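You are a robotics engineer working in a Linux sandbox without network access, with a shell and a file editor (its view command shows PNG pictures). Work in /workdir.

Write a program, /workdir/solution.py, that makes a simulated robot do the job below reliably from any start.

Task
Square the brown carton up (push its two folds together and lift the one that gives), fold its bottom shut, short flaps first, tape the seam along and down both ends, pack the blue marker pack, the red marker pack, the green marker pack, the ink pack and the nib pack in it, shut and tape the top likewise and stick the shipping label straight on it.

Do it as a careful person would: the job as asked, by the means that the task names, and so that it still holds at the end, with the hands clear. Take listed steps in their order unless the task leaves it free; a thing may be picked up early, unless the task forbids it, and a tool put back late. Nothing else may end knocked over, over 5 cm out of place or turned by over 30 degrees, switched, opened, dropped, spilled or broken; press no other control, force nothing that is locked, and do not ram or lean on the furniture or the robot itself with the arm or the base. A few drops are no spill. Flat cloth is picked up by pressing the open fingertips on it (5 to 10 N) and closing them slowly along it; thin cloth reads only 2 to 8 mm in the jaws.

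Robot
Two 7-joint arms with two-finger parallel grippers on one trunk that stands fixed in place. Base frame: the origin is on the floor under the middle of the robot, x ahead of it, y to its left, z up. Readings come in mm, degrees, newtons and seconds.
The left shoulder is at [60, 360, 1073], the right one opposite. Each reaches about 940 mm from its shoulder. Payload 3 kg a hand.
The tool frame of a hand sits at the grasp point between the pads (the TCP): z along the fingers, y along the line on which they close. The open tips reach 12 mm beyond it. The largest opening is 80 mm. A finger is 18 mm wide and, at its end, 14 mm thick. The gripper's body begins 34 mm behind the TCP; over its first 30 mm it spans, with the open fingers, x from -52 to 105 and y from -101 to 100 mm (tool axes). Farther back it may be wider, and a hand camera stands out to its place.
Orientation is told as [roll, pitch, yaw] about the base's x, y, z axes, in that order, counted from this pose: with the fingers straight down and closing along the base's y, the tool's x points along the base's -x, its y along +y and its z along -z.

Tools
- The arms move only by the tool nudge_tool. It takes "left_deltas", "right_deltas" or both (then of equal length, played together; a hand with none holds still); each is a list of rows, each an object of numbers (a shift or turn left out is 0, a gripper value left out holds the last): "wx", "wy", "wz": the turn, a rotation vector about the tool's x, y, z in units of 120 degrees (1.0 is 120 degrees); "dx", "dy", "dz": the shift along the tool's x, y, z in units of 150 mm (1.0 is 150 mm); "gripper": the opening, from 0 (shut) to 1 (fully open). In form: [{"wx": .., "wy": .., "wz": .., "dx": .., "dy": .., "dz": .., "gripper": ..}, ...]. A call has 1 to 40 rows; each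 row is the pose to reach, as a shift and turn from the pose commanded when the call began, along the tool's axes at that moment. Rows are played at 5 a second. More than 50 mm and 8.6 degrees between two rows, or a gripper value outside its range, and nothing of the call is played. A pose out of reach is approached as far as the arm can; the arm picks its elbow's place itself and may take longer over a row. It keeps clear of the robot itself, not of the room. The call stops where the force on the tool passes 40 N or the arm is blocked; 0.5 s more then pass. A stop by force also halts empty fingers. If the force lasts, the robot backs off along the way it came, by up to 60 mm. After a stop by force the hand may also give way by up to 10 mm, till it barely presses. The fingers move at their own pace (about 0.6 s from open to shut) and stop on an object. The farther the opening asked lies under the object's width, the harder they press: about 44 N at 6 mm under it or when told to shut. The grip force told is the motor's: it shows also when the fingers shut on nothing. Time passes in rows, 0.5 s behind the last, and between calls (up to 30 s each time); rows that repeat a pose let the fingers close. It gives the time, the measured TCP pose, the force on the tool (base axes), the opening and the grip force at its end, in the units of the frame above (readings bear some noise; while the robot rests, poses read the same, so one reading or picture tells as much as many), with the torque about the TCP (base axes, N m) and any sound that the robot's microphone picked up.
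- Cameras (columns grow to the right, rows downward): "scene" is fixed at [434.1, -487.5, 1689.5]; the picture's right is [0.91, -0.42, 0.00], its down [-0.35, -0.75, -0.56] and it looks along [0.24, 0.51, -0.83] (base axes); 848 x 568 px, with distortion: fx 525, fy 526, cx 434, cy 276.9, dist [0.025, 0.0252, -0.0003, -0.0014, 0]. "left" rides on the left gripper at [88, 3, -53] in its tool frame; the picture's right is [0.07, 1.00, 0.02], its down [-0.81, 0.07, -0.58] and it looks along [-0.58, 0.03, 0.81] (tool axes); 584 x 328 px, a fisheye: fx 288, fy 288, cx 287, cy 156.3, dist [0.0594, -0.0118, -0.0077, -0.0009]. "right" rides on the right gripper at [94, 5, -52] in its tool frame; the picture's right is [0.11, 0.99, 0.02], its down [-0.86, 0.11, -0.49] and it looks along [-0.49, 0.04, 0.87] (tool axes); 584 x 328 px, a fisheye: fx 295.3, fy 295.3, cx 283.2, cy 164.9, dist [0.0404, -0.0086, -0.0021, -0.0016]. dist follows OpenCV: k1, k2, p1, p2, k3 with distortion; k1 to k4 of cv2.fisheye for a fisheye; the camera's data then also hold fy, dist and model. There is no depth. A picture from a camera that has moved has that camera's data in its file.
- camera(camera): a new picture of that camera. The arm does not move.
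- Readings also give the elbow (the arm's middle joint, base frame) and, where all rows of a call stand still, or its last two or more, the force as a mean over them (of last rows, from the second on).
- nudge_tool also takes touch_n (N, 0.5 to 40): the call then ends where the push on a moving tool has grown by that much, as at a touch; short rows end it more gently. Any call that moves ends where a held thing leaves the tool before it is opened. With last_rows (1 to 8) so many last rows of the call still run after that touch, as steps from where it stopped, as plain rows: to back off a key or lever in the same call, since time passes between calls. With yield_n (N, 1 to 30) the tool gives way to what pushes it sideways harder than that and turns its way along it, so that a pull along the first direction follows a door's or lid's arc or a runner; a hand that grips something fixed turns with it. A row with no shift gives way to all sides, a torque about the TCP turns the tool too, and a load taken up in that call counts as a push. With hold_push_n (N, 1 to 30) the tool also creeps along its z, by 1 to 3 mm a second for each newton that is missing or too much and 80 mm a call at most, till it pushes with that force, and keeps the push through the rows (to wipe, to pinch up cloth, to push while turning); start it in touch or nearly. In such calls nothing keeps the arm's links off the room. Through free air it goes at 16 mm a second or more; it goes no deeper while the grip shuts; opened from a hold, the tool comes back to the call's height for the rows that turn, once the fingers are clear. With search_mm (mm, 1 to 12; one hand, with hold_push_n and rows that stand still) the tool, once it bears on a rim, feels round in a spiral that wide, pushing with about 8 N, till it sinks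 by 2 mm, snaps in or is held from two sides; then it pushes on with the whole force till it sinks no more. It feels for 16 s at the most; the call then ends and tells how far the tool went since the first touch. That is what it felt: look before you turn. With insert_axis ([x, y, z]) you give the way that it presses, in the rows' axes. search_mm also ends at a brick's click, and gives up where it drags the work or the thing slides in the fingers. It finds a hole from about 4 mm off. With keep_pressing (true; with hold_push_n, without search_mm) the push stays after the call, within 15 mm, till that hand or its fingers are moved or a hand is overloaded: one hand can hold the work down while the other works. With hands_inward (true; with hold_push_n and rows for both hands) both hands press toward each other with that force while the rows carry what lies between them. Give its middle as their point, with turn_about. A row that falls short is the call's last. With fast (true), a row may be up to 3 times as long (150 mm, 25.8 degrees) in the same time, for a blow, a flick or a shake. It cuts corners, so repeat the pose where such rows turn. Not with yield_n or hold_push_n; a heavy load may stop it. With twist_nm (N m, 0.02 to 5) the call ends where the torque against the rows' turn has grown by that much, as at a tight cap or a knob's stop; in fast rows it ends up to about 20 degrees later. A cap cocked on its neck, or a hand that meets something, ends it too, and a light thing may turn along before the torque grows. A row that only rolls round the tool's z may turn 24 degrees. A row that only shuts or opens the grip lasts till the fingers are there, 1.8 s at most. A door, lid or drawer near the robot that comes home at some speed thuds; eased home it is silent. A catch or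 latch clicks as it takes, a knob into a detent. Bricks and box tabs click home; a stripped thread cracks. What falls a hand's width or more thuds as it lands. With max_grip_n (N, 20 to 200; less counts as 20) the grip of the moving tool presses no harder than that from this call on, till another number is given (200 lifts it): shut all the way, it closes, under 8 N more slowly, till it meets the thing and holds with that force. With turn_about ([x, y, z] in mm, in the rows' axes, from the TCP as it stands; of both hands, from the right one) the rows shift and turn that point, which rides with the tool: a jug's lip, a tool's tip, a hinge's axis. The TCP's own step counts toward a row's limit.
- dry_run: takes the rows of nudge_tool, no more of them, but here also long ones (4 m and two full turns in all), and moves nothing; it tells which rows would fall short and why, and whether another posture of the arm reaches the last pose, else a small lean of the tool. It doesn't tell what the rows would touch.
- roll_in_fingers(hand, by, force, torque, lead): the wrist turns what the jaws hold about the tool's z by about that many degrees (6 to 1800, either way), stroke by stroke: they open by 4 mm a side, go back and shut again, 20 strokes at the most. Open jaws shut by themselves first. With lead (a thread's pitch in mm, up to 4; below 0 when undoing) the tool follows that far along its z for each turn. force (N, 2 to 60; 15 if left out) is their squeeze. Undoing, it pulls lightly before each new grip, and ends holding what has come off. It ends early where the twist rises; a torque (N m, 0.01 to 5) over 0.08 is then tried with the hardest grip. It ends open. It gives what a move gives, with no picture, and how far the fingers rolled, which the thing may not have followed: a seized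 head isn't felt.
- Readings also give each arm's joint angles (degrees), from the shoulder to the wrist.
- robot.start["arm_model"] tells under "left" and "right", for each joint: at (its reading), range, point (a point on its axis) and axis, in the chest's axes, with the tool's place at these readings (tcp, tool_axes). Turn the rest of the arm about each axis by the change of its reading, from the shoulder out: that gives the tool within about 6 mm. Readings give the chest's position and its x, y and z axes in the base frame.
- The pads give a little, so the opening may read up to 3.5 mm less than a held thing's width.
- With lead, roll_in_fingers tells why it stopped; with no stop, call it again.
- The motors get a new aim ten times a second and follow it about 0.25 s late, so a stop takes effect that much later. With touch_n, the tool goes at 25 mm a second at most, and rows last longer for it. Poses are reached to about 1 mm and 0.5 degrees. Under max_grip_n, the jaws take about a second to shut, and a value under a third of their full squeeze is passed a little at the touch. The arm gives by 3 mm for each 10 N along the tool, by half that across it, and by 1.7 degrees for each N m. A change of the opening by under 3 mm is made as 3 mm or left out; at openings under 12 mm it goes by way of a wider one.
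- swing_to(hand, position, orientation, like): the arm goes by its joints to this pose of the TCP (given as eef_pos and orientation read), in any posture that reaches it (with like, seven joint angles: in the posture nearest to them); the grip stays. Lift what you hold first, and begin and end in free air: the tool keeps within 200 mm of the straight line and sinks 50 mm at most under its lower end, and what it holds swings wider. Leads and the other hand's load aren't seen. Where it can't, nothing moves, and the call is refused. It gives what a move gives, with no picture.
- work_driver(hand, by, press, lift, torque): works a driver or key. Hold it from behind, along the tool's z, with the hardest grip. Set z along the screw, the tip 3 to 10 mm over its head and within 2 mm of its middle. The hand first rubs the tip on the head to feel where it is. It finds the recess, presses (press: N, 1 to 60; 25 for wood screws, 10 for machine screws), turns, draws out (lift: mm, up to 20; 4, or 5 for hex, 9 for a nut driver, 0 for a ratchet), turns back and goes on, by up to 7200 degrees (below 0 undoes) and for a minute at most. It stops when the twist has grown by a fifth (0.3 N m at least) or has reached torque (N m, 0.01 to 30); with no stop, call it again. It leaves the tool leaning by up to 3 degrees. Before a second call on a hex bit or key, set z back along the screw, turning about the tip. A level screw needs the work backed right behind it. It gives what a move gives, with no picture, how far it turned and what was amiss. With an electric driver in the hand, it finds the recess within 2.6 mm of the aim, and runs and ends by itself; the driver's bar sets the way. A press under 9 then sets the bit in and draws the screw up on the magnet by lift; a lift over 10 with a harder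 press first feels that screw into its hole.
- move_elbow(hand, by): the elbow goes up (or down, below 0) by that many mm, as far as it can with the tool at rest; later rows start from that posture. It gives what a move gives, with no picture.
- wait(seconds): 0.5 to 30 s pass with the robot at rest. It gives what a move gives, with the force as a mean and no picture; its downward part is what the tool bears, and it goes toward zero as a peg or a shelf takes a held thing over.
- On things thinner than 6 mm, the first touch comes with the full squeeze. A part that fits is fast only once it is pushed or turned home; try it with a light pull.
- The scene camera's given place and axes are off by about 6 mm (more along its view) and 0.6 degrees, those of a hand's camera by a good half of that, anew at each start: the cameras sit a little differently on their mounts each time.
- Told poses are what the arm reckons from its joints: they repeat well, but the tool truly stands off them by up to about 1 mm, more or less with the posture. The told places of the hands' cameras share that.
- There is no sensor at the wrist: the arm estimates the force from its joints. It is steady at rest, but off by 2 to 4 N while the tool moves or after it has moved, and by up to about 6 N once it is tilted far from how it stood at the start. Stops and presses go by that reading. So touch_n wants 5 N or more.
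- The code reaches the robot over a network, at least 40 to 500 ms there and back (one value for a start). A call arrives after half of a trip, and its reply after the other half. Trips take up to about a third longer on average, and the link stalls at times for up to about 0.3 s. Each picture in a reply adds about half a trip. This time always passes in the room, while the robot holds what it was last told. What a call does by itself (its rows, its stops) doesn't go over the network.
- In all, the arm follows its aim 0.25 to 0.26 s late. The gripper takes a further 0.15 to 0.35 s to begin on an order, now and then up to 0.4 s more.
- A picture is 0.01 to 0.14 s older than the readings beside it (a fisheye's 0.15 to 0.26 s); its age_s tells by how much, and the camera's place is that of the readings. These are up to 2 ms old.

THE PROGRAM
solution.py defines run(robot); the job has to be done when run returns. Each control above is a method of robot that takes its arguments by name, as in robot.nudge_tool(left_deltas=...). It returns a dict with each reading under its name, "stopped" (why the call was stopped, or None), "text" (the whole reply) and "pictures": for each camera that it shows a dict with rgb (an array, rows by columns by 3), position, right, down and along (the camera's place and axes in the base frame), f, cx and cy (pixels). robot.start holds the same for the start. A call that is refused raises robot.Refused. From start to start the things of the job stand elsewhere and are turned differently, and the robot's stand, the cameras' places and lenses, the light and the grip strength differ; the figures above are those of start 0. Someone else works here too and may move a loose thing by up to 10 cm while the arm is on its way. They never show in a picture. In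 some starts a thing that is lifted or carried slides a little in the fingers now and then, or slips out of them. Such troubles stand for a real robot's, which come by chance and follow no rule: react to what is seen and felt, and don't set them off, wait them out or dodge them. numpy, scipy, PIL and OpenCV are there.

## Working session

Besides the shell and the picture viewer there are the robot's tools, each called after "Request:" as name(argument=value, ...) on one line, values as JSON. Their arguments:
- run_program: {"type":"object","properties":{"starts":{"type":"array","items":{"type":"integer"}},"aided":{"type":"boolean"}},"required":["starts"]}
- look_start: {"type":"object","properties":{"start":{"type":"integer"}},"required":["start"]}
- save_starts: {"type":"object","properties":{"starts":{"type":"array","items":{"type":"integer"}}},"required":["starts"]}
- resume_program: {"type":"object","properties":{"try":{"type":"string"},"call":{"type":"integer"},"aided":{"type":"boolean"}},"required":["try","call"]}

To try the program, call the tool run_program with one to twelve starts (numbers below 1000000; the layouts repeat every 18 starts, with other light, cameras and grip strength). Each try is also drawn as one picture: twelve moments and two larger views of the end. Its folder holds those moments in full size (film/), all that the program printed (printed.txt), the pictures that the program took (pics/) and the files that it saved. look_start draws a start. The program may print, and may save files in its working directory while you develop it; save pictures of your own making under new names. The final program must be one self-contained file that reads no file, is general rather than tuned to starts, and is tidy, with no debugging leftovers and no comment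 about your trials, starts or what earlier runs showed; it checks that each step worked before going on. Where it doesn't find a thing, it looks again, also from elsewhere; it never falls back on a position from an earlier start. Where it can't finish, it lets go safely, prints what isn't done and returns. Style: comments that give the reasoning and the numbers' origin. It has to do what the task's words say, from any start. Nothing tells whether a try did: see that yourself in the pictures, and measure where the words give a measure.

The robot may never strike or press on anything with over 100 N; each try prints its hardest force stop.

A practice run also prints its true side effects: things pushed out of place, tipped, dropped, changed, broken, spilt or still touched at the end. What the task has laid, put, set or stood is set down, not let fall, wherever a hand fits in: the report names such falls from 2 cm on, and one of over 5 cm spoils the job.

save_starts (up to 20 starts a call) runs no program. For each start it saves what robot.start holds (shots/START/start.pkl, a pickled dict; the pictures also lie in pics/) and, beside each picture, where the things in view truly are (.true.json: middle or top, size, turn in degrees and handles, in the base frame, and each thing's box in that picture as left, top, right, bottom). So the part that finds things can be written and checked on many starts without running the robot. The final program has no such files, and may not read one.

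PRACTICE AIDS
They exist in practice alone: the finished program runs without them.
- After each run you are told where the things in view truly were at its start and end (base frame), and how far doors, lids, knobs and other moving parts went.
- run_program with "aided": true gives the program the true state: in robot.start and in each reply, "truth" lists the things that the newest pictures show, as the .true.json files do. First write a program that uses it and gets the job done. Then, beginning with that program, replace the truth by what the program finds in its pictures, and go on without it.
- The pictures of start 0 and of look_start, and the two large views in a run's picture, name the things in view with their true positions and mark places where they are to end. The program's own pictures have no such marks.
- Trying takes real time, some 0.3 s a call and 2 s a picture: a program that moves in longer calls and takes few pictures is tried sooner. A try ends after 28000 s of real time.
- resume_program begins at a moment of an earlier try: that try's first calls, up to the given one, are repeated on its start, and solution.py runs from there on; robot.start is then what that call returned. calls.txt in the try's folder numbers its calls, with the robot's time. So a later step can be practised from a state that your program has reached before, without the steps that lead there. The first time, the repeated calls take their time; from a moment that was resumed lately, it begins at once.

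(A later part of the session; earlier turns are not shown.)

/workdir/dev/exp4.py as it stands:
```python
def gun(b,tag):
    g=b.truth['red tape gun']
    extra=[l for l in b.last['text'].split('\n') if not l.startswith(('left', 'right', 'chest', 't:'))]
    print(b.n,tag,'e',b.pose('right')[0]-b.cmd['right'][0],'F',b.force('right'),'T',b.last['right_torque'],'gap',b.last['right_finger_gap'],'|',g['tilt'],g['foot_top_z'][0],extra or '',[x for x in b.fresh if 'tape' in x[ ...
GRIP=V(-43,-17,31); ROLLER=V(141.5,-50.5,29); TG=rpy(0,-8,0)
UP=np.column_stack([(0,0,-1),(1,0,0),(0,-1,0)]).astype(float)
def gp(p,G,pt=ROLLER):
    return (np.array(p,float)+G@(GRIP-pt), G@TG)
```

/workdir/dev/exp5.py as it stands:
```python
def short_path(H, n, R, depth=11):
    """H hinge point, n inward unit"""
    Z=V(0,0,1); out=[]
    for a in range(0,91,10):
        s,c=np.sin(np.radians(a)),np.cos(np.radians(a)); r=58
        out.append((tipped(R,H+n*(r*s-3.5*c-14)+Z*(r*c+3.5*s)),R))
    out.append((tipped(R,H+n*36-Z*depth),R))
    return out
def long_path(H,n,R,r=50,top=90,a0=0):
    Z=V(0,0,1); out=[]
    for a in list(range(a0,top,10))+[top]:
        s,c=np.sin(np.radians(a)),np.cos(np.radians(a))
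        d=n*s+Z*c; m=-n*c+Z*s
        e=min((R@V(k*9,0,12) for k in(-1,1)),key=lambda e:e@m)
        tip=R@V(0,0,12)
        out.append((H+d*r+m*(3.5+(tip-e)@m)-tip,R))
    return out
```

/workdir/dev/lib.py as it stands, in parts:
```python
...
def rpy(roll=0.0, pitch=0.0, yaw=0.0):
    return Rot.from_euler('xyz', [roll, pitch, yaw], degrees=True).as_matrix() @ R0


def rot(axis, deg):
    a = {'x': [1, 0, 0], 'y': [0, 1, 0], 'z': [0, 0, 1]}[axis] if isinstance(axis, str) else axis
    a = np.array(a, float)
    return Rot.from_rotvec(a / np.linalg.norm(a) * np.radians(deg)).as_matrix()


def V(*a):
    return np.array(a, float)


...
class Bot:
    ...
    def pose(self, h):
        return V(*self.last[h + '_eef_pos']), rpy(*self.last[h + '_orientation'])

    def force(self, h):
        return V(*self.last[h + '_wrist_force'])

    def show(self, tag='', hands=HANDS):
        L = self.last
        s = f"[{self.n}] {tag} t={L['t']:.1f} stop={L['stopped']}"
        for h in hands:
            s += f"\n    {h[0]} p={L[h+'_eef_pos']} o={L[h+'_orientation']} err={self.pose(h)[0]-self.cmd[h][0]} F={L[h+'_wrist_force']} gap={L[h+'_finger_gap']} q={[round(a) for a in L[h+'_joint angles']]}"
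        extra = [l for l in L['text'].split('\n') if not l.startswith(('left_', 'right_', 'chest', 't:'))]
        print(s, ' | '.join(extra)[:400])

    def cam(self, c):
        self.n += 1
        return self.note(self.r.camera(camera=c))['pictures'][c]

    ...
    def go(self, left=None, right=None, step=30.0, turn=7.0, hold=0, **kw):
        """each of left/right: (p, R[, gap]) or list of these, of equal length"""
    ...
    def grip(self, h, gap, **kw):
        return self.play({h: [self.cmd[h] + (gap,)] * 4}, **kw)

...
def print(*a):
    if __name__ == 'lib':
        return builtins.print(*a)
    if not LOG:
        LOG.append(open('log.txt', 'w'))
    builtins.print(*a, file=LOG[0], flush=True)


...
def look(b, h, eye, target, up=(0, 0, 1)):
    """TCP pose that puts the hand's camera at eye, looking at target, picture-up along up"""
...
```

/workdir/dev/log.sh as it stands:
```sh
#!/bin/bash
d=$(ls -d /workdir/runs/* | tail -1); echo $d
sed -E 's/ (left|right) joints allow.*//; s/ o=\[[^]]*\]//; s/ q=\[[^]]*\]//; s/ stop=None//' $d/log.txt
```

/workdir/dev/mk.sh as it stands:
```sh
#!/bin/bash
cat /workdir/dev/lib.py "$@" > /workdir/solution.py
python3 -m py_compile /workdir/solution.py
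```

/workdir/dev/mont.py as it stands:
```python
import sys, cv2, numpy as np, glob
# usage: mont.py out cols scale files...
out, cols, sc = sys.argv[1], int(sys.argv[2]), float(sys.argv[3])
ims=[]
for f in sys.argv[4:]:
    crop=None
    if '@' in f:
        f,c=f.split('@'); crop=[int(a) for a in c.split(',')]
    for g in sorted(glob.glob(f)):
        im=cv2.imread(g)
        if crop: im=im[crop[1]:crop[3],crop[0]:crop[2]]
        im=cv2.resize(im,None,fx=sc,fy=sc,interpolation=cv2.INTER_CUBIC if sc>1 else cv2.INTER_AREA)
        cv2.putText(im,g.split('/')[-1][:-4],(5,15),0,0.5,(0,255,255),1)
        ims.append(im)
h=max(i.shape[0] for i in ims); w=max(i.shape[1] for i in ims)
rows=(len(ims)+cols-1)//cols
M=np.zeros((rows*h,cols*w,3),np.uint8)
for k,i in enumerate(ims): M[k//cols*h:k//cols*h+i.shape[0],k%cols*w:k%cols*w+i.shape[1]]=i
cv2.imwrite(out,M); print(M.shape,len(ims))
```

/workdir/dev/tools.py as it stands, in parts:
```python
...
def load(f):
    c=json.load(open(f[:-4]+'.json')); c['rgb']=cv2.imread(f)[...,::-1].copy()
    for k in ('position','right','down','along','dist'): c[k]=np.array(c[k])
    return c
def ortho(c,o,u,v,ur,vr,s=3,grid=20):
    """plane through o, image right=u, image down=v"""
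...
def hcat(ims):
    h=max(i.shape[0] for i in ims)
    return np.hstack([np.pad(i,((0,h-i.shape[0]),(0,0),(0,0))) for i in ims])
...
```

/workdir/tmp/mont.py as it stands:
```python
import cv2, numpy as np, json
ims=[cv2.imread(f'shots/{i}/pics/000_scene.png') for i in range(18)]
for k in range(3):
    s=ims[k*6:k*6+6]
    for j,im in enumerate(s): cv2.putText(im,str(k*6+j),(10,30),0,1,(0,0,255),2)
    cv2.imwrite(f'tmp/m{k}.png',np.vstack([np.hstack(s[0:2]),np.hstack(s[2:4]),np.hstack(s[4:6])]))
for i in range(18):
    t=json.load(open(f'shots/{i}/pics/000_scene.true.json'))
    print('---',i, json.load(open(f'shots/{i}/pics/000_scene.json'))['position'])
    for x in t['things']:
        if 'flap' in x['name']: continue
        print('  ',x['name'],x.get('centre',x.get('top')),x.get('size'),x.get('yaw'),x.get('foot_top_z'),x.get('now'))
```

```bash
cd /workdir && dev/log.sh | cut -c1-300; python3 - <<'EOF'
import sys; sys.path.insert(0,'dev')
from tools import *
fs=sorted(glob.glob('runs/037*/pics/*left.png'))
c=load(fs[0])
a=[ortho(c,(517,-17,919),(0,-1,0),(0,0,-1),(-90,90),(-10,130),2.5,20)]
if len(fs)>1: a.append(ortho(load(fs[1]),(744,-17,919),(0,1,0),(0,0,-1),(-90,90),(-10,130),2.5,20))
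cv2.imwrite('tmp/m.png',hcat(a))
EOF
```

```text
/workdir/runs/037_start4
0  t=369 lF=[-4,2,1] e=0.0 g=80.1 rF=[-2,1,-7] e=0.0 g=22.1 c=[629,58,866] yaw=179 tilt=90 bb=90 fb=90 lb=90 rb=90 rw=90
2 hold t=378 lF=[-8,0,22] e=11.2 g=0.0 rF=[0,2,-8] e=0.5 g=22.1 c=[629,57,866] yaw=179 tilt=90 bb=90 fb=90 lb=90 lw=90 rb=90 rw=90
3 x511 e [-1.9  0.7 -0.7] F [-5.1  1.1 -6.9] T [0.37, 0.75, -0.04] gap 22.1 | 90 896.0 ['heard: rip'] 
3  t=380 lF=[-3,1,21] e=11.3 g=0.0 rF=[-5,1,-7] e=2.1 g=22.1 c=[630,57,866] yaw=180 tilt=90 bb=90 fb=90 lb=90 lw=90 rb=90 rw=90
4 down905 e [-1.6  0.4 -0.8] F [-3.8  2.3 -6.3] T [0.41, 0.78, -0.11] gap 22.1 | 90 887.0  
5 down895 e [-1.8  0.4 -0.1] F [-3.4  0.4 -5.8] T [0.37, 0.6, 0.11] gap 22.1 | 90 878.0 ['heard: rip'] 
6 down885 e [-1.1  0.4 -0.1] F [-4.6  1.9 -5. ] T [0.28, 0.87, 0.0] gap 22.1 | 90 867.0  
7 down875 e [-1.8  0.7 -0.7] F [-4.6  2.  -6.7] T [0.33, 0.51, -0.11] gap 22.1 | 90 857.0 ['heard: rip'] 
8 down865 e [-1.4  1.  -0.4] F [-5.4  1.8 -5.6] T [0.39, 0.52, -0.09] gap 22.1 | 90 847.0  
9 down855 e [-1.3  0.5 -0.6] F [-4.6  1.1 -5.7] T [0.33, 0.86, -0.06] gap 22.1 | 90 837.0  
10 down845 e [-1.3 -0.2 -0.7] F [-4.5  1.5 -5.5] T [0.38, 0.69, -0.01] gap 22.1 | 90 827.0  
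11 down835 e [-1.6  0.2 -0.7] F [-4.3  1.2 -3.3] T [0.07, 0.44, 0.02] gap 22.1 | 90 817.0  
12 a50 e [-1.3  0.4 -1.1] F [-4.9 -0.1 -7.2] T [0.34, 0.67, -0.19] gap 22.1 | 90 817.0  
13 a46 e [-2.8  0.5 -0.4] F [-8.5  1.  -6.6] T [0.68, 0.5, -0.05] gap 22.1 | 90 818.0  
14 a44 e [-4.2  0.6 -0.4] F [-15.    0.2  -3.6] T [0.64, 0.52, -0.13] gap 22.1 | 90 818.0  
15 a42 e [-5.3  1.7 -0.4] F [-18.9  -1.5   0.9] T [0.46, 0.62, -0.13] gap 22.1 | 90 818.0  
16 a40 e [-5.8  1.3  0.3] F [-21.5  -0.1   3.1] T [0.37, 0.73, -0.13] gap 22.1 | 90 818.0  
16  t=407 lF=[10,1,17] e=13.2 g=0.0 rF=[-22,0,3] e=5.9 g=22.1 c=[635,60,866] yaw=-179 tilt=90 bb=90 fb=90 lb=90 lw=90 rb=90 rw=90
17 away e [ 0.1  0.5 -0.7] F [ 0.7  2.1 -7.6] T [0.59, 0.22, 0.18] gap 22.1 | 90 842.0  
```

View /workdir/tmp/m.png

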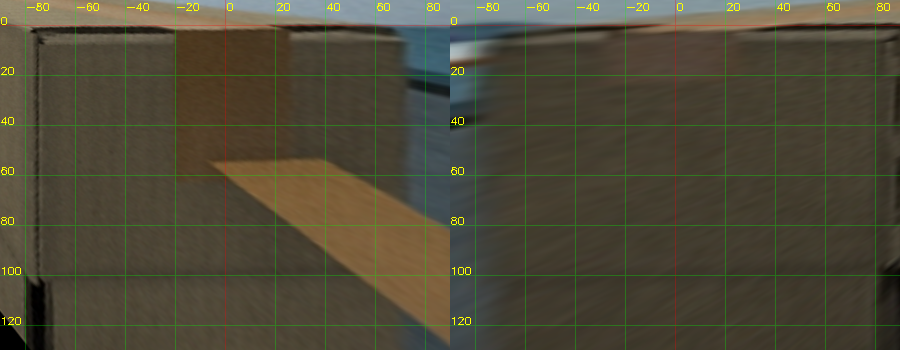

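```bash
cd /workdir
cat > dev/exp3.py <<'EOF'
def run(robot):
    b = Bot(robot)
    b.go(right=(V(560,-440,1000),rpy()))
    b.go(right=look(b,'right',(640,-455,990),(750,-461,815),(-1,0,0))); b.cam('right'); b.show('',['right'])
    b.go(right=look(b,'right',(590,-450,880),(720,-458,815),(0,0,-1))); b.cam('right'); b.show('',['right'])
    b.go(right=(V(620,-448,900),rot('y',-60)@rpy())); b.cam('right'); b.show('',['right'])
    b.go(right=[(V(600,-560,980),rpy()),look(b,'right',(690,-680,900),(740,-461,800))]); b.cam('right'); b.show('',['right'])
    for x in b.fresh:
        if 'label' in x['name']: print(x)
EOF
dev/mk.sh dev/exp4.py dev/exp5.py dev/exp3.py; cd dev; python3 -c "
from lib import *
for a in [((640,-455,990),(750,-461,815),(-1,0,0)),((590,-450,880),(720,-458,815),(0,0,-1)),((690,-680,900),(740,-461,800))]:
    p,R=look(0,0,*a); print(p,R[:,2])"
```

```text
[ 731.2 -460.8  938.5] [ 0. -0. -1.]
[ 694.3 -460.4  883.3] [ 0.5 -0.  -0.9]
[ 700.4 -616.6  817.1] [0.2 1.  0.1]
```

```bash
cd /workdir && sed -i 's/(690,-680,900),(740,-461,800)/(700,-660,910),(740,-461,740)/' dev/exp3.py && dev/mk.sh dev/exp4.py dev/exp5.py dev/exp3.py
```

```text
(no output)
```

Request:
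run_program(starts=[4], aided=true)

```text
start 4: the program ran to its end; ended at 17 s after 9 calls; force stops 0; side effects: none; picture: runs/038_start4/film.png
truly, at the start (base frame, mm): brown carton middle [697.0, 52.0, 742.0], turned -89.0 degrees; marker pack middle [607.0, 320.0, 751.0], turned -87.0 degrees; brown carton inside top [652.0, 51.0, 818.0], turned -89.0 degrees; marker pack middle [704.0, 295.0, 751.0], turned -83.0 degrees; marker pack middle [810.0, 298.0, 751.0], turned -82.0 degrees; ink pack middle [891.0, 334.0, 760.0], turned -71.0 degrees; nib pack middle [883.0, 190.0, 760.0], turned -96.0 degrees; shipping label middle [764.0, -461.0, 815.0], turned -95.0 degrees; red tape gun middle [710.0, -317.0, 769.0], turned 1.0 degrees; brown carton back bottom flap middle [611.0, -100.0, 751.0], turned to 0.0 degrees (shut 90.0, open 0.0); brown carton back wall middle [700.0, -98.0, 751.0], turned to 178.0 degrees (shut 90.0, open 0.0); brown carton back top flap middle [789.0, -96.0, 751.0], turned to 0.0 degrees (shut 90.0, open 0.0); brown carton left bottom flap middle [611.0, 85.0, 748.0], turned to 0.0 degrees (shut 90.0, open 0.0); brown carton front bottom flap middle [608.0, 50.0, 742.0], turned to 0.0 degrees (shut 90.0, open 0.0); brown carton left wall middle [696.0, 87.0, 748.0], turned to 2.0 degrees (shut 90.0, open 0.0); label feeder middle [789.0, -463.0, 777.0], turned -95.0 degrees
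truly, at the end (base frame, mm): brown carton middle [697.0, 52.0, 742.0], turned -89.0 degrees; marker pack middle [607.0, 320.0, 751.0], turned -87.0 degrees; brown carton inside top [652.0, 51.0, 818.0], turned -89.0 degrees; marker pack middle [704.0, 295.0, 751.0], turned -83.0 degrees; marker pack middle [810.0, 298.0, 751.0], turned -82.0 degrees; ink pack middle [891.0, 334.0, 760.0], turned -71.0 degrees; nib pack middle [883.0, 190.0, 760.0], turned -96.0 degrees; shipping label middle [764.0, -461.0, 815.0], turned -95.0 degrees; label feeder middle [789.0, -463.0, 777.0], turned -95.0 degrees; red tape gun middle [710.0, -317.0, 769.0], turned 1.0 degrees; brown carton left bottom flap middle [611.0, 85.0, 748.0], turned to 0.0 degrees (shut 90.0, open 0.0); brown carton left wall middle [696.0, 87.0, 748.0], turned to 2.0 degrees (shut 90.0, open 0.0); brown carton front bottom flap middle [608.0, 50.0, 742.0], turned to 0.0 degrees (shut 90.0, open 0.0); brown carton left top flap middle [781.0, 88.0, 748.0], turned to 0.0 degrees (shut 90.0, open 0.0); brown carton front top flap middle [786.0, 53.0, 742.0], turned to 0.0 degrees (shut 90.0, open 0.0)
truly, parts that move: brown carton back bottom flap turns from 90 (shut) to 0 (open) degrees: 0 at the start, 0 to 0 on the way, 0 at the end; brown carton back wall turns from 90 (shut) to 0 (open) degrees: 178 at the start, 178 to 178 on the way, 178 at the end; brown carton back top flap turns from 90 (shut) to 0 (open) degrees: 0 at the start, 0 to 0 on the way, 0 at the end; brown carton left bottom flap turns from 90 (shut) to 0 (open) degrees: 0 at the start, 0 to 0 on the way, 0 at the end; brown carton front bottom flap turns from 90 (shut) to 0 (open) degrees: 0 at the start, 0 to 0 on the way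, 0 at the end; brown carton left wall turns from 90 (shut) to 0 (open) degrees: 2 at the start, 2 to 2 on the way, 2 at the end; brown carton left top flap turns from 90 (shut) to 0 (open) degrees: 0 at the start, 0 to 0 on the way, 0 at the end; brown carton front top flap turns from 90 (shut) to 0 (open) degrees: 0 at the start, 0 to 0 on the way, 0 at the end
```

```bash
cd /workdir && d=$(ls -d runs/* | tail -1); cat $d/log.txt | cut -c1-300; rm $d/pics/000*; python3 dev/mont.py tmp/m.png 2 1.4 "$d/pics/*right.png"
```

```text
[3]  t=4.5 stop=None
    r p=[731.7, -460.6, 937.8] o=[-1.7, -0.1, -0.1] err=[ 0.5  0.2 -0.7] F=[-2.1, 0.5, 2.3] gap=80.1 q=[-3, 31, -6, 96, 2, 54, -9] right joints allow a turn about the tool's z of: [150.0, -230.0]
[5]  t=6.4 stop=None
    r p=[694.0, -459.7, 883.6] o=[0.2, -31.5, -3.9] err=[-0.3  0.7  0.3] F=[-1.6, 1.1, 2.2] gap=80.1 q=[-16, 26, 9, 127, 14, -4, -19] right joints allow a turn about the tool's z of: [180.0, -260.0]
[7]  t=10.3 stop=None
    r p=[620.2, -446.8, 899.6] o=[-0.1, -60.2, 0.1] err=[ 0.2  1.2 -0.4] F=[0.1, 1.8, 1.4] gap=80.1 q=[60, 34, -66, 138, 155, 40, -134] right joints allow a turn about the tool's z of: [290.0, -130.0]
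[9]  t=16.6 stop=None
    r p=[704.1, -620.8, 812.5] o=[-1.4, 82.1, -102.8] err=[ 0.4  0.3 -0.1] F=[-1.8, 2.0, -3.6] gap=80.1 q=[-32, 86, -22, 36, 89, 115, 52] right joints allow a turn about the tool's z of: [60.0, -270.0]
{'name': 'shipping label', 'centre': [764.0, -461.0, 815.0], 'size': [76.0, 114.0, 0.0], 'yaw': -95.0, 'tilt': 0, 'foot_top_z': [814.0, 816.0]}
{'name': 'label feeder', 'centre': [789.0, -463.0, 777.0], 'size': [120.0, 118.0, 75.0], 'yaw': -95.0, 'tilt': 0, 'foot_top_z': [740.0, 815.0]}
(918, 1636, 3) 4
```

View /workdir/tmp/m.png

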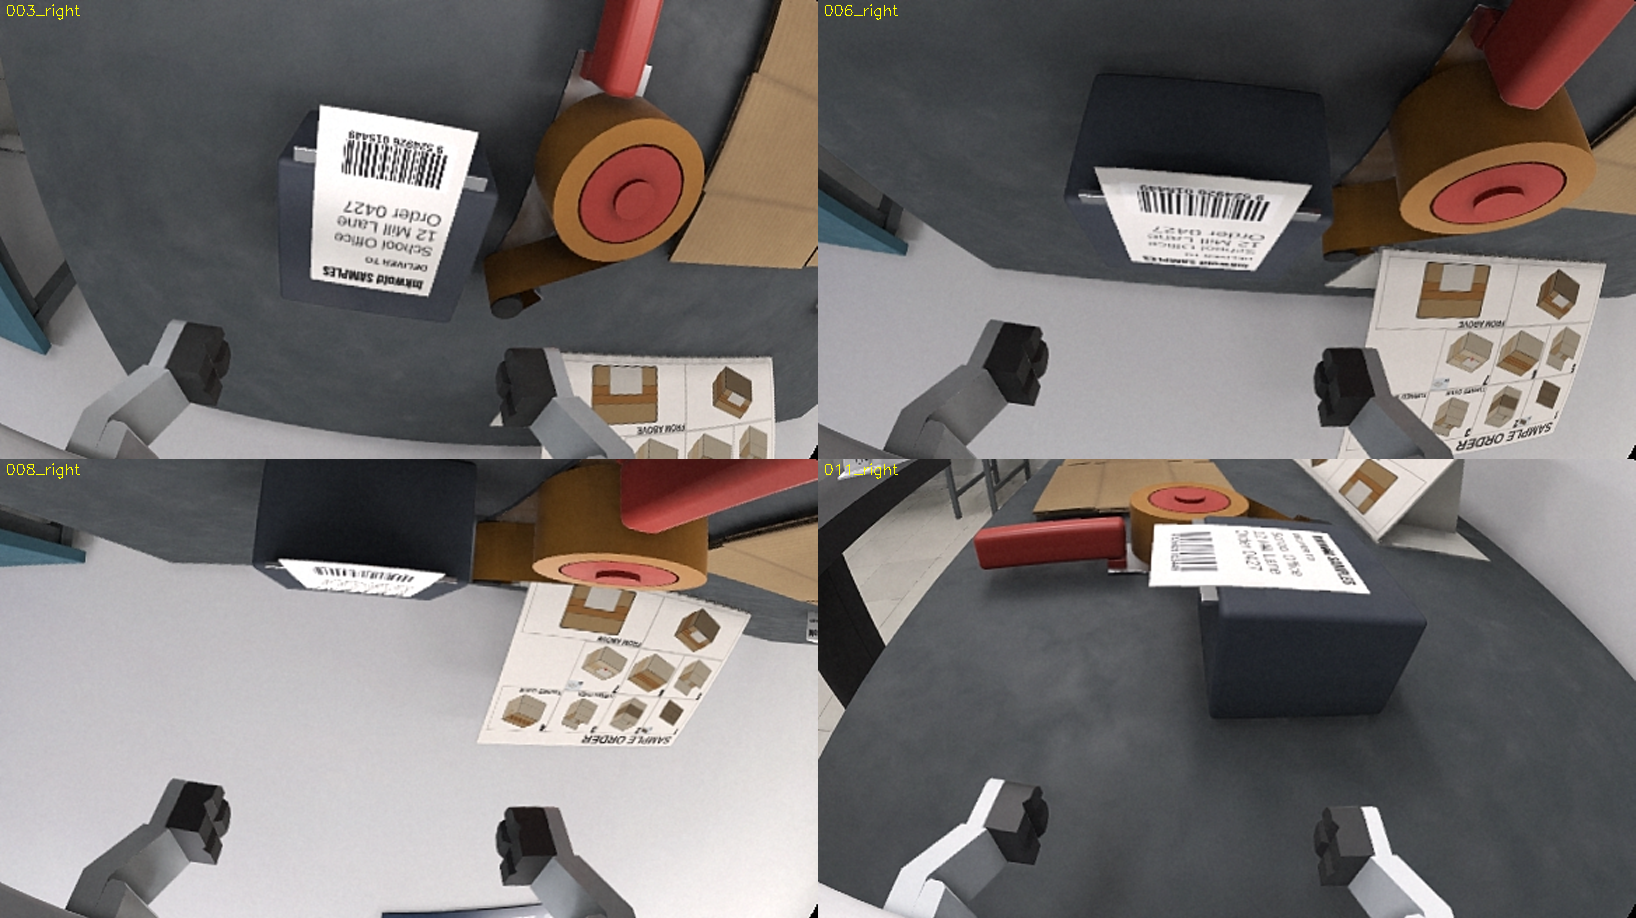

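```bash
cd /workdir && cat > dev/exp3.py <<'EOF'
def lab(b,tag):
    extra=[l for l in b.last['text'].split('\n') if not l.startswith(('left', 'right', 'chest', 't:'))]
    print(b.n,tag,'e',b.pose('right')[0]-b.cmd['right'][0],'F',b.force('right'),'gap',b.last['right_finger_gap'],[round(a) for a in b.last['right_joint angles']],[(x['centre'],x['yaw'],x['tilt'],x['size']) for x in b.fresh if 'label' in x['name']],extra)
def run(robot):
    b = Bot(robot)
    Q=rot('z',-5); E=V(764,-461,815.5)+Q@V(-57,0,0)
    R=Q@rot('y',-55)@rpy(0,0,90)
    P=E+Q@V(8,0,0)
    b.go(right=[(V(600,-440,1000),rpy(0,0,90),30),(P+Q@V(-45,0,60),R),(P+Q@V(-45,0,4),R)]); lab(b,'pre'); b.cam('right')
    b.go(right=(P+V(0,0,4),R),step=5,hold=2); lab(b,'in'); b.cam('right')
    b.grip('right',0); lab(b,'grip'); b.cam('right')
    for h in (15,30,60,110):
        b.go(right=(P+V(0,0,h),R),step=4,hold=2); lab(b,f'up{h}')
        if h>15: b.cam('right')
    b.cam('scene')
EOF
dev/mk.sh dev/exp4.py dev/exp5.py dev/exp3.py
```

```text
(no output)
```

Request:
run_program(starts=[4], aided=true)

```text
start 4: the program ran to its end; ended at 23 s after 14 calls; force stops 0; side effects: order label is still touched; picture: runs/039_start4/film.png
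truly, at the start (base frame, mm): brown carton middle [697.0, 52.0, 742.0], turned -89.0 degrees; marker pack middle [607.0, 320.0, 751.0], turned -87.0 degrees; brown carton inside top [652.0, 51.0, 818.0], turned -89.0 degrees; marker pack middle [704.0, 295.0, 751.0], turned -83.0 degrees; marker pack middle [810.0, 298.0, 751.0], turned -82.0 degrees; ink pack middle [891.0, 334.0, 760.0], turned -71.0 degrees; nib pack middle [883.0, 190.0, 760.0], turned -96.0 degrees; shipping label middle [764.0, -461.0, 815.0], turned -95.0 degrees; red tape gun middle [710.0, -317.0, 769.0], turned 1.0 degrees; brown carton back bottom flap middle [611.0, -100.0, 751.0], turned to 0.0 degrees (shut 90.0, open 0.0); brown carton back wall middle [700.0, -98.0, 751.0], turned to 178.0 degrees (shut 90.0, open 0.0); brown carton back top flap middle [789.0, -96.0, 751.0], turned to 0.0 degrees (shut 90.0, open 0.0); brown carton left bottom flap middle [611.0, 85.0, 748.0], turned to 0.0 degrees (shut 90.0, open 0.0); brown carton front bottom flap middle [608.0, 50.0, 742.0], turned to 0.0 degrees (shut 90.0, open 0.0); brown carton left wall middle [696.0, 87.0, 748.0], turned to 2.0 degrees (shut 90.0, open 0.0); label feeder middle [789.0, -463.0, 777.0], turned -95.0 degrees
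truly, at the end (base frame, mm): brown carton middle [697.0, 52.0, 742.0], turned -89.0 degrees; marker pack middle [607.0, 320.0, 751.0], turned -87.0 degrees; brown carton inside top [652.0, 51.0, 818.0], turned -89.0 degrees; marker pack middle [704.0, 295.0, 751.0], turned -83.0 degrees; marker pack middle [810.0, 298.0, 751.0], turned -82.0 degrees; ink pack middle [891.0, 334.0, 760.0], turned -71.0 degrees; nib pack middle [883.0, 190.0, 760.0], turned -96.0 degrees; shipping label middle [750.0, -460.0, 891.0], turned -95.0 degrees; label feeder middle [789.0, -463.0, 777.0], turned -95.0 degrees; red tape gun middle [710.0, -317.0, 769.0], turned 1.0 degrees; brown carton left bottom flap middle [611.0, 85.0, 748.0], turned to 0.0 degrees (shut 90.0, open 0.0); brown carton right wall middle [700.0, -133.0, 744.0], turned to 2.0 degrees (shut 90.0, open 0.0); brown carton left wall middle [696.0, 87.0, 748.0], turned to 2.0 degrees (shut 90.0, open 0.0); brown carton right bottom flap middle [616.0, -135.0, 744.0], turned to -0.0 degrees (shut 90.0, open 0.0); brown carton front bottom flap middle [608.0, 50.0, 742.0], turned to 0.0 degrees (shut 90.0, open 0.0); brown carton back wall middle [700.0, -98.0, 751.0], turned to 178.0 degrees (shut 90.0, open 0.0)
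truly, parts that move: brown carton back bottom flap turns from 90 (shut) to 0 (open) degrees: 0 at the start, 0 to 0 on the way, 0 at the end; brown carton back wall turns from 90 (shut) to 0 (open) degrees: 178 at the start, 178 to 178 on the way, 178 at the end; brown carton back top flap turns from 90 (shut) to 0 (open) degrees: 0 at the start, 0 to 0 on the way, 0 at the end; brown carton left bottom flap turns from 90 (shut) to 0 (open) degrees: 0 at the start, 0 to 0 on the way, 0 at the end; brown carton front bottom flap turns from 90 (shut) to 0 (open) degrees: 0 at the start, 0 to 0 on the way, 0 at the end; brown carton left wall turns from 90 (shut) to 0 (open) degrees: 2 at the start, 2 to 2 on the way, 2 at the end; brown carton right wall turns from 90 (shut) to 0 (open) degrees: 2 at the start, 2 to 2 on the way, 2 at the end; brown carton left top flap turns from 90 (shut) to 0 (open) degrees: 0 at the start, 0 to 0 on the way, 0 at the end
```

```bash
cd /workdir && d=$(ls -d runs/* | tail -1); cat $d/log.txt | cut -c1-300; rm $d/pics/000*; python3 dev/mont.py tmp/m.png 3 1 "$d/pics/*right.png"
```

```text
1 pre e [-0.4  0.4  0. ] F [-1.3  1.5  1.1] gap 29.6 [-83, 75, 66, 123, -159, 36, 1] [([764.0, -461.0, 815.0], -95.0, 0, [76.0, 114.0, 0.0]), ([789.0, -463.0, 777.0], -95.0, 0, [120.0, 118.0, 75.0])] []
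3 in e [-0.1  0.7 -0.4] F [-0.8  1.6  2. ] gap 29.6 [-76, 76, 65, 114, -155, 33, -1] [([764.0, -461.0, 815.0], -95.0, 0, [76.0, 114.0, 0.0]), ([789.0, -463.0, 777.0], -95.0, 0, [120.0, 118.0, 75.0])] []
5 grip e [3.  0.2 9.7] F [ 6.4  0.2 20.5] gap 1.6 [-77, 77, 66, 114, -157, 34, 0] [([765.0, -462.0, 824.0], -95.0, 0, [76.0, 114.0, 0.0]), ([789.0, -463.0, 777.0], -95.0, 0, [120.0, 118.0, 75.0])] []
7 up15 e [1.  0.8 1.6] F [3.5 0.4 2.4] gap 0.5 [-77, 76, 66, 114, -154, 34, -2] [([757.0, -461.0, 836.0], -94.0, 36, [76.0, 114.0, 0.0]), ([789.0, -463.0, 777.0], -95.0, 0, [120.0, 118.0, 75.0])] []
8 up30 e [ 0.1  0.9 -0.4] F [-1.   0.7 -0.6] gap 0.5 [-77, 74, 67, 115, -151, 33, -3] [([762.0, -461.0, 832.0], -95.0, 16, [76.0, 114.0, 0.0]), ([789.0, -463.0, 777.0], -95.0, 0, [120.0, 118.0, 75.0])] []
10 up60 e [-0.1  0.3 -0.6] F [-1.   1.8 -0.8] gap 0.5 [-78, 70, 69, 117, -147, 33, -4] [([756.0, -461.0, 847.0], -95.0, 36, [76.0, 114.0, 0.0]), ([789.0, -463.0, 777.0], -95.0, 0, [120.0, 118.0, 75.0])] []
12 up110 e [0.  0.7 0.2] F [-1.  -0.3  1. ] gap 0.5 [-80, 65, 73, 118, -139, 32, -7] [([750.0, -460.0, 891.0], -95.0, 47, [76.0, 114.0, 0.0]), ([789.0, -463.0, 777.0], -95.0, 0, [120.0, 118.0, 75.0])] []
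(656, 1752, 3) 6
```

View /workdir/tmp/m.png

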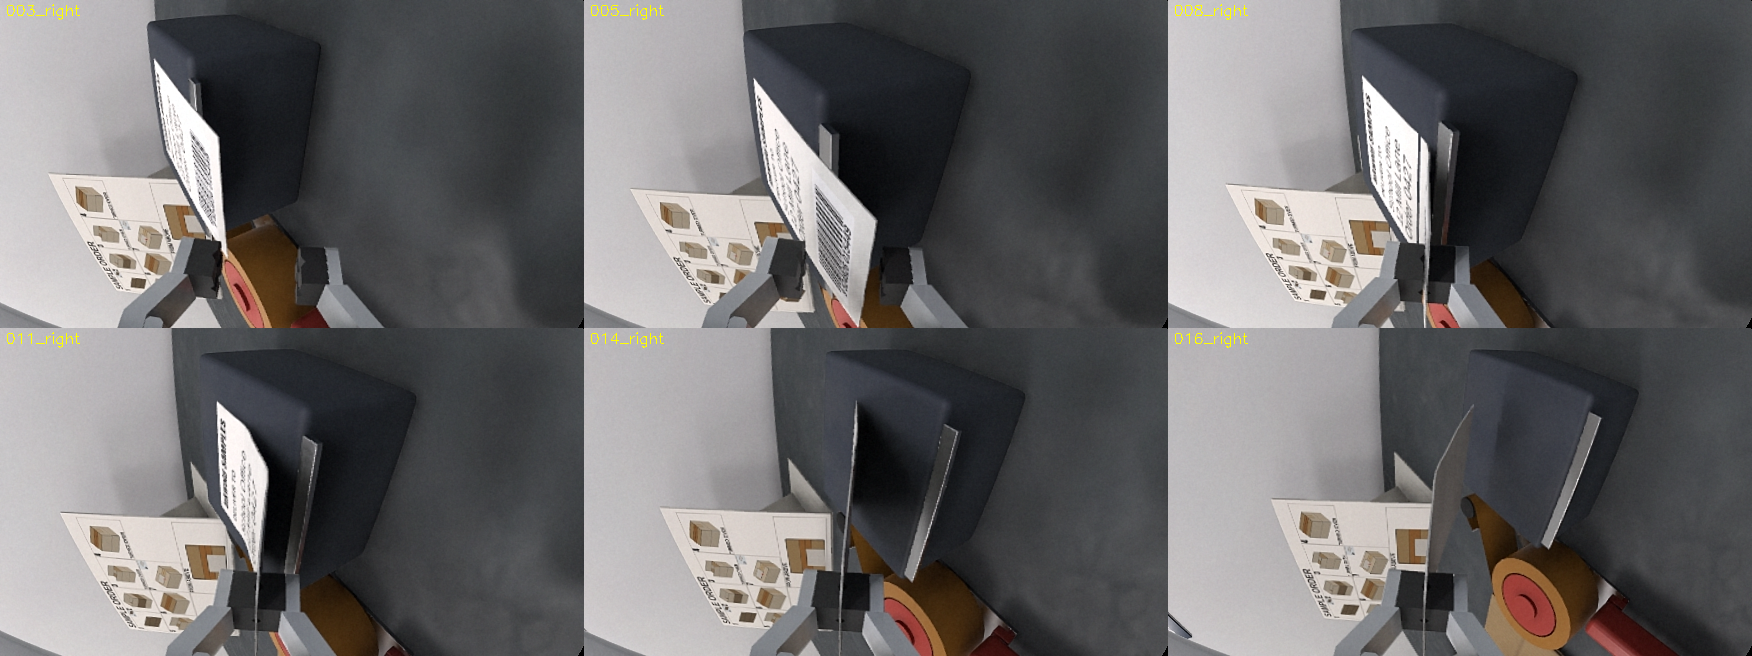

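```bash
cd /workdir
tail -2 runs/036_start4/calls.txt; cat >> dev/exp4.py <<'EOF'
def lab(b,tag):
    extra=[l for l in b.last['text'].split('\n') if not l.startswith(('left', 'right', 'chest', 't:'))]
    print(b.n,tag,'e',b.pose('right')[0]-b.cmd['right'][0],'F',b.force('right'),b.force('left'),'gap',b.last['right_finger_gap'],[round(a) for a in b.last['right_joint angles']],[(x['centre'],x['yaw'],x['tilt']) for x in b.fresh if 'shipping' in x['name']],extra)
EOF
cat > dev/exp3.py <<'EOF'
def run(robot):
    b = Bot(robot)
    G=rot('z',1); O=V(710,-317,740); nose=V(145,-50,0); N=O+G@nose
    b.go(right=[gp(V(450,-20,960),UP),gp(V(560,-300,960),UP),gp(V(680,-330,900),UP)],left=[(V(500,250,1050),None)]*2+[(V(550,250,1050),rpy())]); gun(b,'up')
    b.go(right=gp(N+V(-160,0,100),G@rot('y',55),nose),hold=3); gun(b,'lift')
    b.go(right=gp(N+V(-112,0,3),G@rot('y',45),nose),step=10,hold=3); gun(b,'nose')
    b.go(right=[gp(N+V(-2.5*a,0,a/15),G@rot('y',a),nose) for a in range(45,-1,-5)],hold=3); gun(b,'tilt')
    b.grip('right',60); gun(b,'open')
    b.go(right=(b.cmd['right'][0]+V(0,0,150),None)); print(b.truth['red tape gun'])
    Q=rot('z',-5); E=V(764,-461,815.5)+Q@V(-57,0,0)
    R=Q@rot('y',-55)@rpy(0,0,90)
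    P=E+Q@V(6,0,0)
    b.go(right=[(V(600,-440,1000),rpy(0,0,90),40),(P+Q@V(-45,0,60),R),(P+Q@V(-45,0,12),R)]); lab(b,'pre')
    b.go(right=(P+V(0,0,12),R),step=5,hold=2); lab(b,'in')
    b.grip('right',0); lab(b,'grip'); b.cam('right')
    b.go(right=(P+V(0,0,110),R),step=6,hold=2); lab(b,f'up')
    R=rot('y',-55)@rpy(0,0,90)
    b.go(right=[(V(650,-400,1030),R),(V(560,-17,1030),R)],left=[look(b,'left',(590,200,1010),(590,-17,920))]*2); lab(b,'over'); b.cam('left')
    for x,z in ((550,1005),(545,985),(540,965),(535,945),(535,937)):
        b.go(right=(V(x,-17,z),R),step=4,hold=2); lab(b,f'{z}'); b.cam('left')
    b.grip('right',12); lab(b,'open'); b.cam('left')
    b.go(right=(V(500,-17,945),R),step=3,hold=2); lab(b,'back'); b.cam('left')
EOF
dev/mk.sh dev/exp4.py dev/exp5.py dev/exp3.py
```

```text
171 417.3 s nudge_tool
172 417.4 s camera
```

Request:
resume_program(try="036_start4", call=171, aided=true)

```text
start 4: the program ran to its end; ended at 481 s after 28 calls; force stops 0; side effects: none; picture: runs/040_start4/film.png
truly, at the start (base frame, mm): brown carton middle [697.0, 52.0, 742.0], turned -89.0 degrees; marker pack middle [607.0, 320.0, 751.0], turned -87.0 degrees; brown carton inside top [652.0, 51.0, 818.0], turned -89.0 degrees; marker pack middle [704.0, 295.0, 751.0], turned -83.0 degrees; marker pack middle [810.0, 298.0, 751.0], turned -82.0 degrees; ink pack middle [891.0, 334.0, 760.0], turned -71.0 degrees; nib pack middle [883.0, 190.0, 760.0], turned -96.0 degrees; shipping label middle [764.0, -461.0, 815.0], turned -95.0 degrees; red tape gun middle [710.0, -317.0, 769.0], turned 1.0 degrees; brown carton back bottom flap middle [611.0, -100.0, 751.0], turned to 0.0 degrees (shut 90.0, open 0.0); brown carton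 back wall middle [700.0, -98.0, 751.0], turned to 178.0 degrees (shut 90.0, open 0.0); brown carton back top flap middle [789.0, -96.0, 751.0], turned to 0.0 degrees (shut 90.0, open 0.0); brown carton left bottom flap middle [611.0, 85.0, 748.0], turned to 0.0 degrees (shut 90.0, open 0.0); brown carton front bottom flap middle [608.0, 50.0, 742.0], turned to 0.0 degrees (shut 90.0, open 0.0); brown carton left wall middle [696.0, 87.0, 748.0], turned to 2.0 degrees (shut 90.0, open 0.0); label feeder middle [789.0, -463.0, 777.0], turned -95.0 degrees
truly, at the end (base frame, mm): brown carton middle [618.0, 60.0, 866.0], turned -179.0 degrees; marker pack middle [607.0, 320.0, 751.0], turned -87.0 degrees; brown carton inside top [619.0, -17.0, 911.0], turned -179.0 degrees; marker pack middle [704.0, 298.0, 751.0], turned -84.0 degrees; marker pack middle [810.0, 298.0, 751.0], turned -82.0 degrees; ink pack middle [891.0, 334.0, 760.0], turned -71.0 degrees; nib pack middle [883.0, 190.0, 760.0], turned -96.0 degrees; shipping label middle [571.0, -17.0, 919.0], turned -89.0 degrees; brown carton right bottom flap middle [545.0, -18.0, 913.0], turned to 89.9 degrees (shut 90.0, open 0.0); brown carton right wall middle [507.0, -18.0, 866.0], turned to 89.9 degrees (shut 90.0, open 0.0); brown carton front bottom flap middle [619.0, 21.0, 917.0], turned to 90.2 degrees (shut 90.0, open 0.0); brown carton back bottom flap middle [619.0, -56.0, 917.0], turned to 90.2 degrees (shut 90.0, open 0.0); brown carton back wall middle [620.0, -94.0, 866.0], turned to 90.1 degrees (shut 90.0, open 0.0); brown carton right top flap middle [507.0, -18.0, 782.0], turned to -0.0 degrees (shut 90.0, open 0.0); brown carton front top flap middle [618.0, 59.0, 778.0], turned to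 1.0 degrees (shut 90.0, open 0.0); brown carton left bottom flap middle [693.0, -17.0, 913.0], turned to 89.9 degrees (shut 90.0, open 0.0)
truly, parts that move: brown carton back bottom flap turns from 90 (shut) to 0 (open) degrees: 0 at the start, 0 to 90.3 on the way, 90.2 at the end; brown carton back wall turns from 90 (shut) to 0 (open) degrees: 178 at the start, 90.1 to 178 on the way, 90.1 at the end; brown carton back top flap turns from 90 (shut) to 0 (open) degrees: 0 at the start, 0 to 0 on the way, 0 at the end; brown carton left bottom flap turns from 90 (shut) to 0 (open) degrees: 0 at the start, 0 to 90 on the way, 89.9 at the end; brown carton front bottom flap turns from 90 (shut) to 0 (open) degrees: 0 at the start, 0 to 90.3 on the way, 90.2 at the end; brown carton left wall turns from 90 (shut) to 0 (open) degrees: 2 at the start, 2 to 89.9 on the way, 89.9 at the end; brown carton front top flap turns from 90 (shut) to 0 (open) degrees: 1.4 at the start, 1 to 1.7 on the way, 1 at the end; brown carton right wall turns from 90 (shut) to 0 (open) degrees: 89.9 at the start, 89.9 to 89.9 on the way, 89.9 at the end
```

```bash
cd /workdir && d=$(ls -d runs/* | tail -1); cat $d/log.txt | cut -c1-300; python3 dev/mont.py tmp/m.png 3 1 "$d/pics/*t.png"
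```

```text
2 up e [0.5 1.4 0.7] F [-0.8  2.  -7.1] T [0.36, 0.0, -0.05] gap 22.1 | 89 890.0  
3 lift e [0.5 0.3 0.4] F [-0.1  1.3 -3.2] T [-0.05, -0.01, 0.24] gap 22.1 | 55 835.0  
4 nose e [-0.2 -0.1  0.8] F [-0.2  1.3 -2.3] T [-0.19, -0.02, 0.17] gap 22.1 | 45 740.0  
5 tilt e [-0.3 -0.1  0.1] F [-0.9 -0.1 -0.3] T [0.0, 0.24, 0.07] gap 22.1 | 0 740.0  
6 open e [-0.3 -0.1  0.1] F [-1.1  0.2  2.8] T [0.07, -0.11, 0.05] gap 60.1 | 0 740.0  
{'name': 'red tape gun', 'centre': [708.0, -316.0, 769.0], 'size': [307.0, 125.0, 58.0], 'yaw': 1.0, 'tilt': 0, 'foot_top_z': [740.0, 798.0], 'handles': [[615.0, -335.0, 769.0]]}
8 pre e [ 0.4 -0.4  0. ] F [1.2 0.8 2.1] [-0.6  0.   0.7] gap 40.0 [-69, 52, 55, 121, -164, 28, 30] [([764.0, -461.0, 815.0], -95.0, 0)] []
9 in e [ 0.5 -0.1  0.6] F [-1.9  0.1  1. ] [-1.   0.7 -0.5] gap 40.0 [-62, 55, 52, 111, -160, 24, 27] [([764.0, -461.0, 815.0], -95.0, 0)] []
10 grip e [ 2.6 -0.3  5.6] F [ 1.5  0.1 12. ] [-0.2  0.1  1.2] gap 0.5 [-63, 55, 53, 111, -161, 25, 28] [([760.0, -461.0, 836.0], -94.0, 36)] []
12 up e [0.5 0.4 0.3] F [-0.7  2.3  0.5] [-0.3  0.2  1.2] gap 0.3 [-65, 41, 55, 113, -147, 16, 24] [([751.0, -460.0, 889.0], -94.0, 47)] []
13 over e [-0.6  0.1 -0.4] F [-0.7  1.4  1.6] [-4.9  1.3  2.9] gap 0.3 [-84, -8, 119, 129, -89, 24, 27] [([597.0, -17.0, 993.0], -90.0, 48)] []
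15 1005 e [0.4 0.5 0. ] F [-1.3  0.8  2.8] [-4.7  1.   3.5] gap 0.3 [-84, -11, 119, 130, -93, 22, 33] [([588.0, -16.0, 968.0], -89.0, 47)] []
17 985 e [ 0.   0.1 -0.3] F [-0.7  0.2  1.3] [-4.8  1.1  3.5] gap 0.3 [-84, -14, 119, 130, -96, 20, 39] [([587.0, -17.0, 953.0], -89.0, 39)] []
19 965 e [0. 0. 0.] F [-0.2  1.5  2.5] [-4.3  1.   1.7] gap 0.3 [-86, -17, 121, 130, -99, 20, 44] [([588.0, -17.0, 943.0], -89.0, 26)] []
21 945 e [-0.2  0.  -0.1] F [1.2 1.5 0.1] [-4.2  0.9  1.7] gap 0.3 [-86, -20, 122, 130, -102, 19, 50] [([585.0, -17.0, 933.0], -89.0, 9)] []
23 937 e [-0.3 -0.1  0.6] F [-1.1  1.3  4.4] [-4.2  0.7  1.6] gap 0.3 [-86, -21, 123, 130, -103, 18, 52] [([585.0, -17.0, 930.0], -89.0, 0)] []
25 open e [ 0.5 -0.2  3.7] F [ 0.2  0.7 12.7] [-4.5  1.3  1.5] gap 10.9 [-86, -21, 122, 130, -103, 18, 51] [([583.0, -17.0, 929.0], -89.0, 0)] []
27 back e [-0.2 -0.4 -0.2] F [1.8 1.5 1.7] [-4.   1.6  2. ] gap 12.2 [-81, -14, 122, 136, -102, 25, 49] [([571.0, -17.0, 919.0], -89.0, 0)] []
(984, 1752, 3) 9
```

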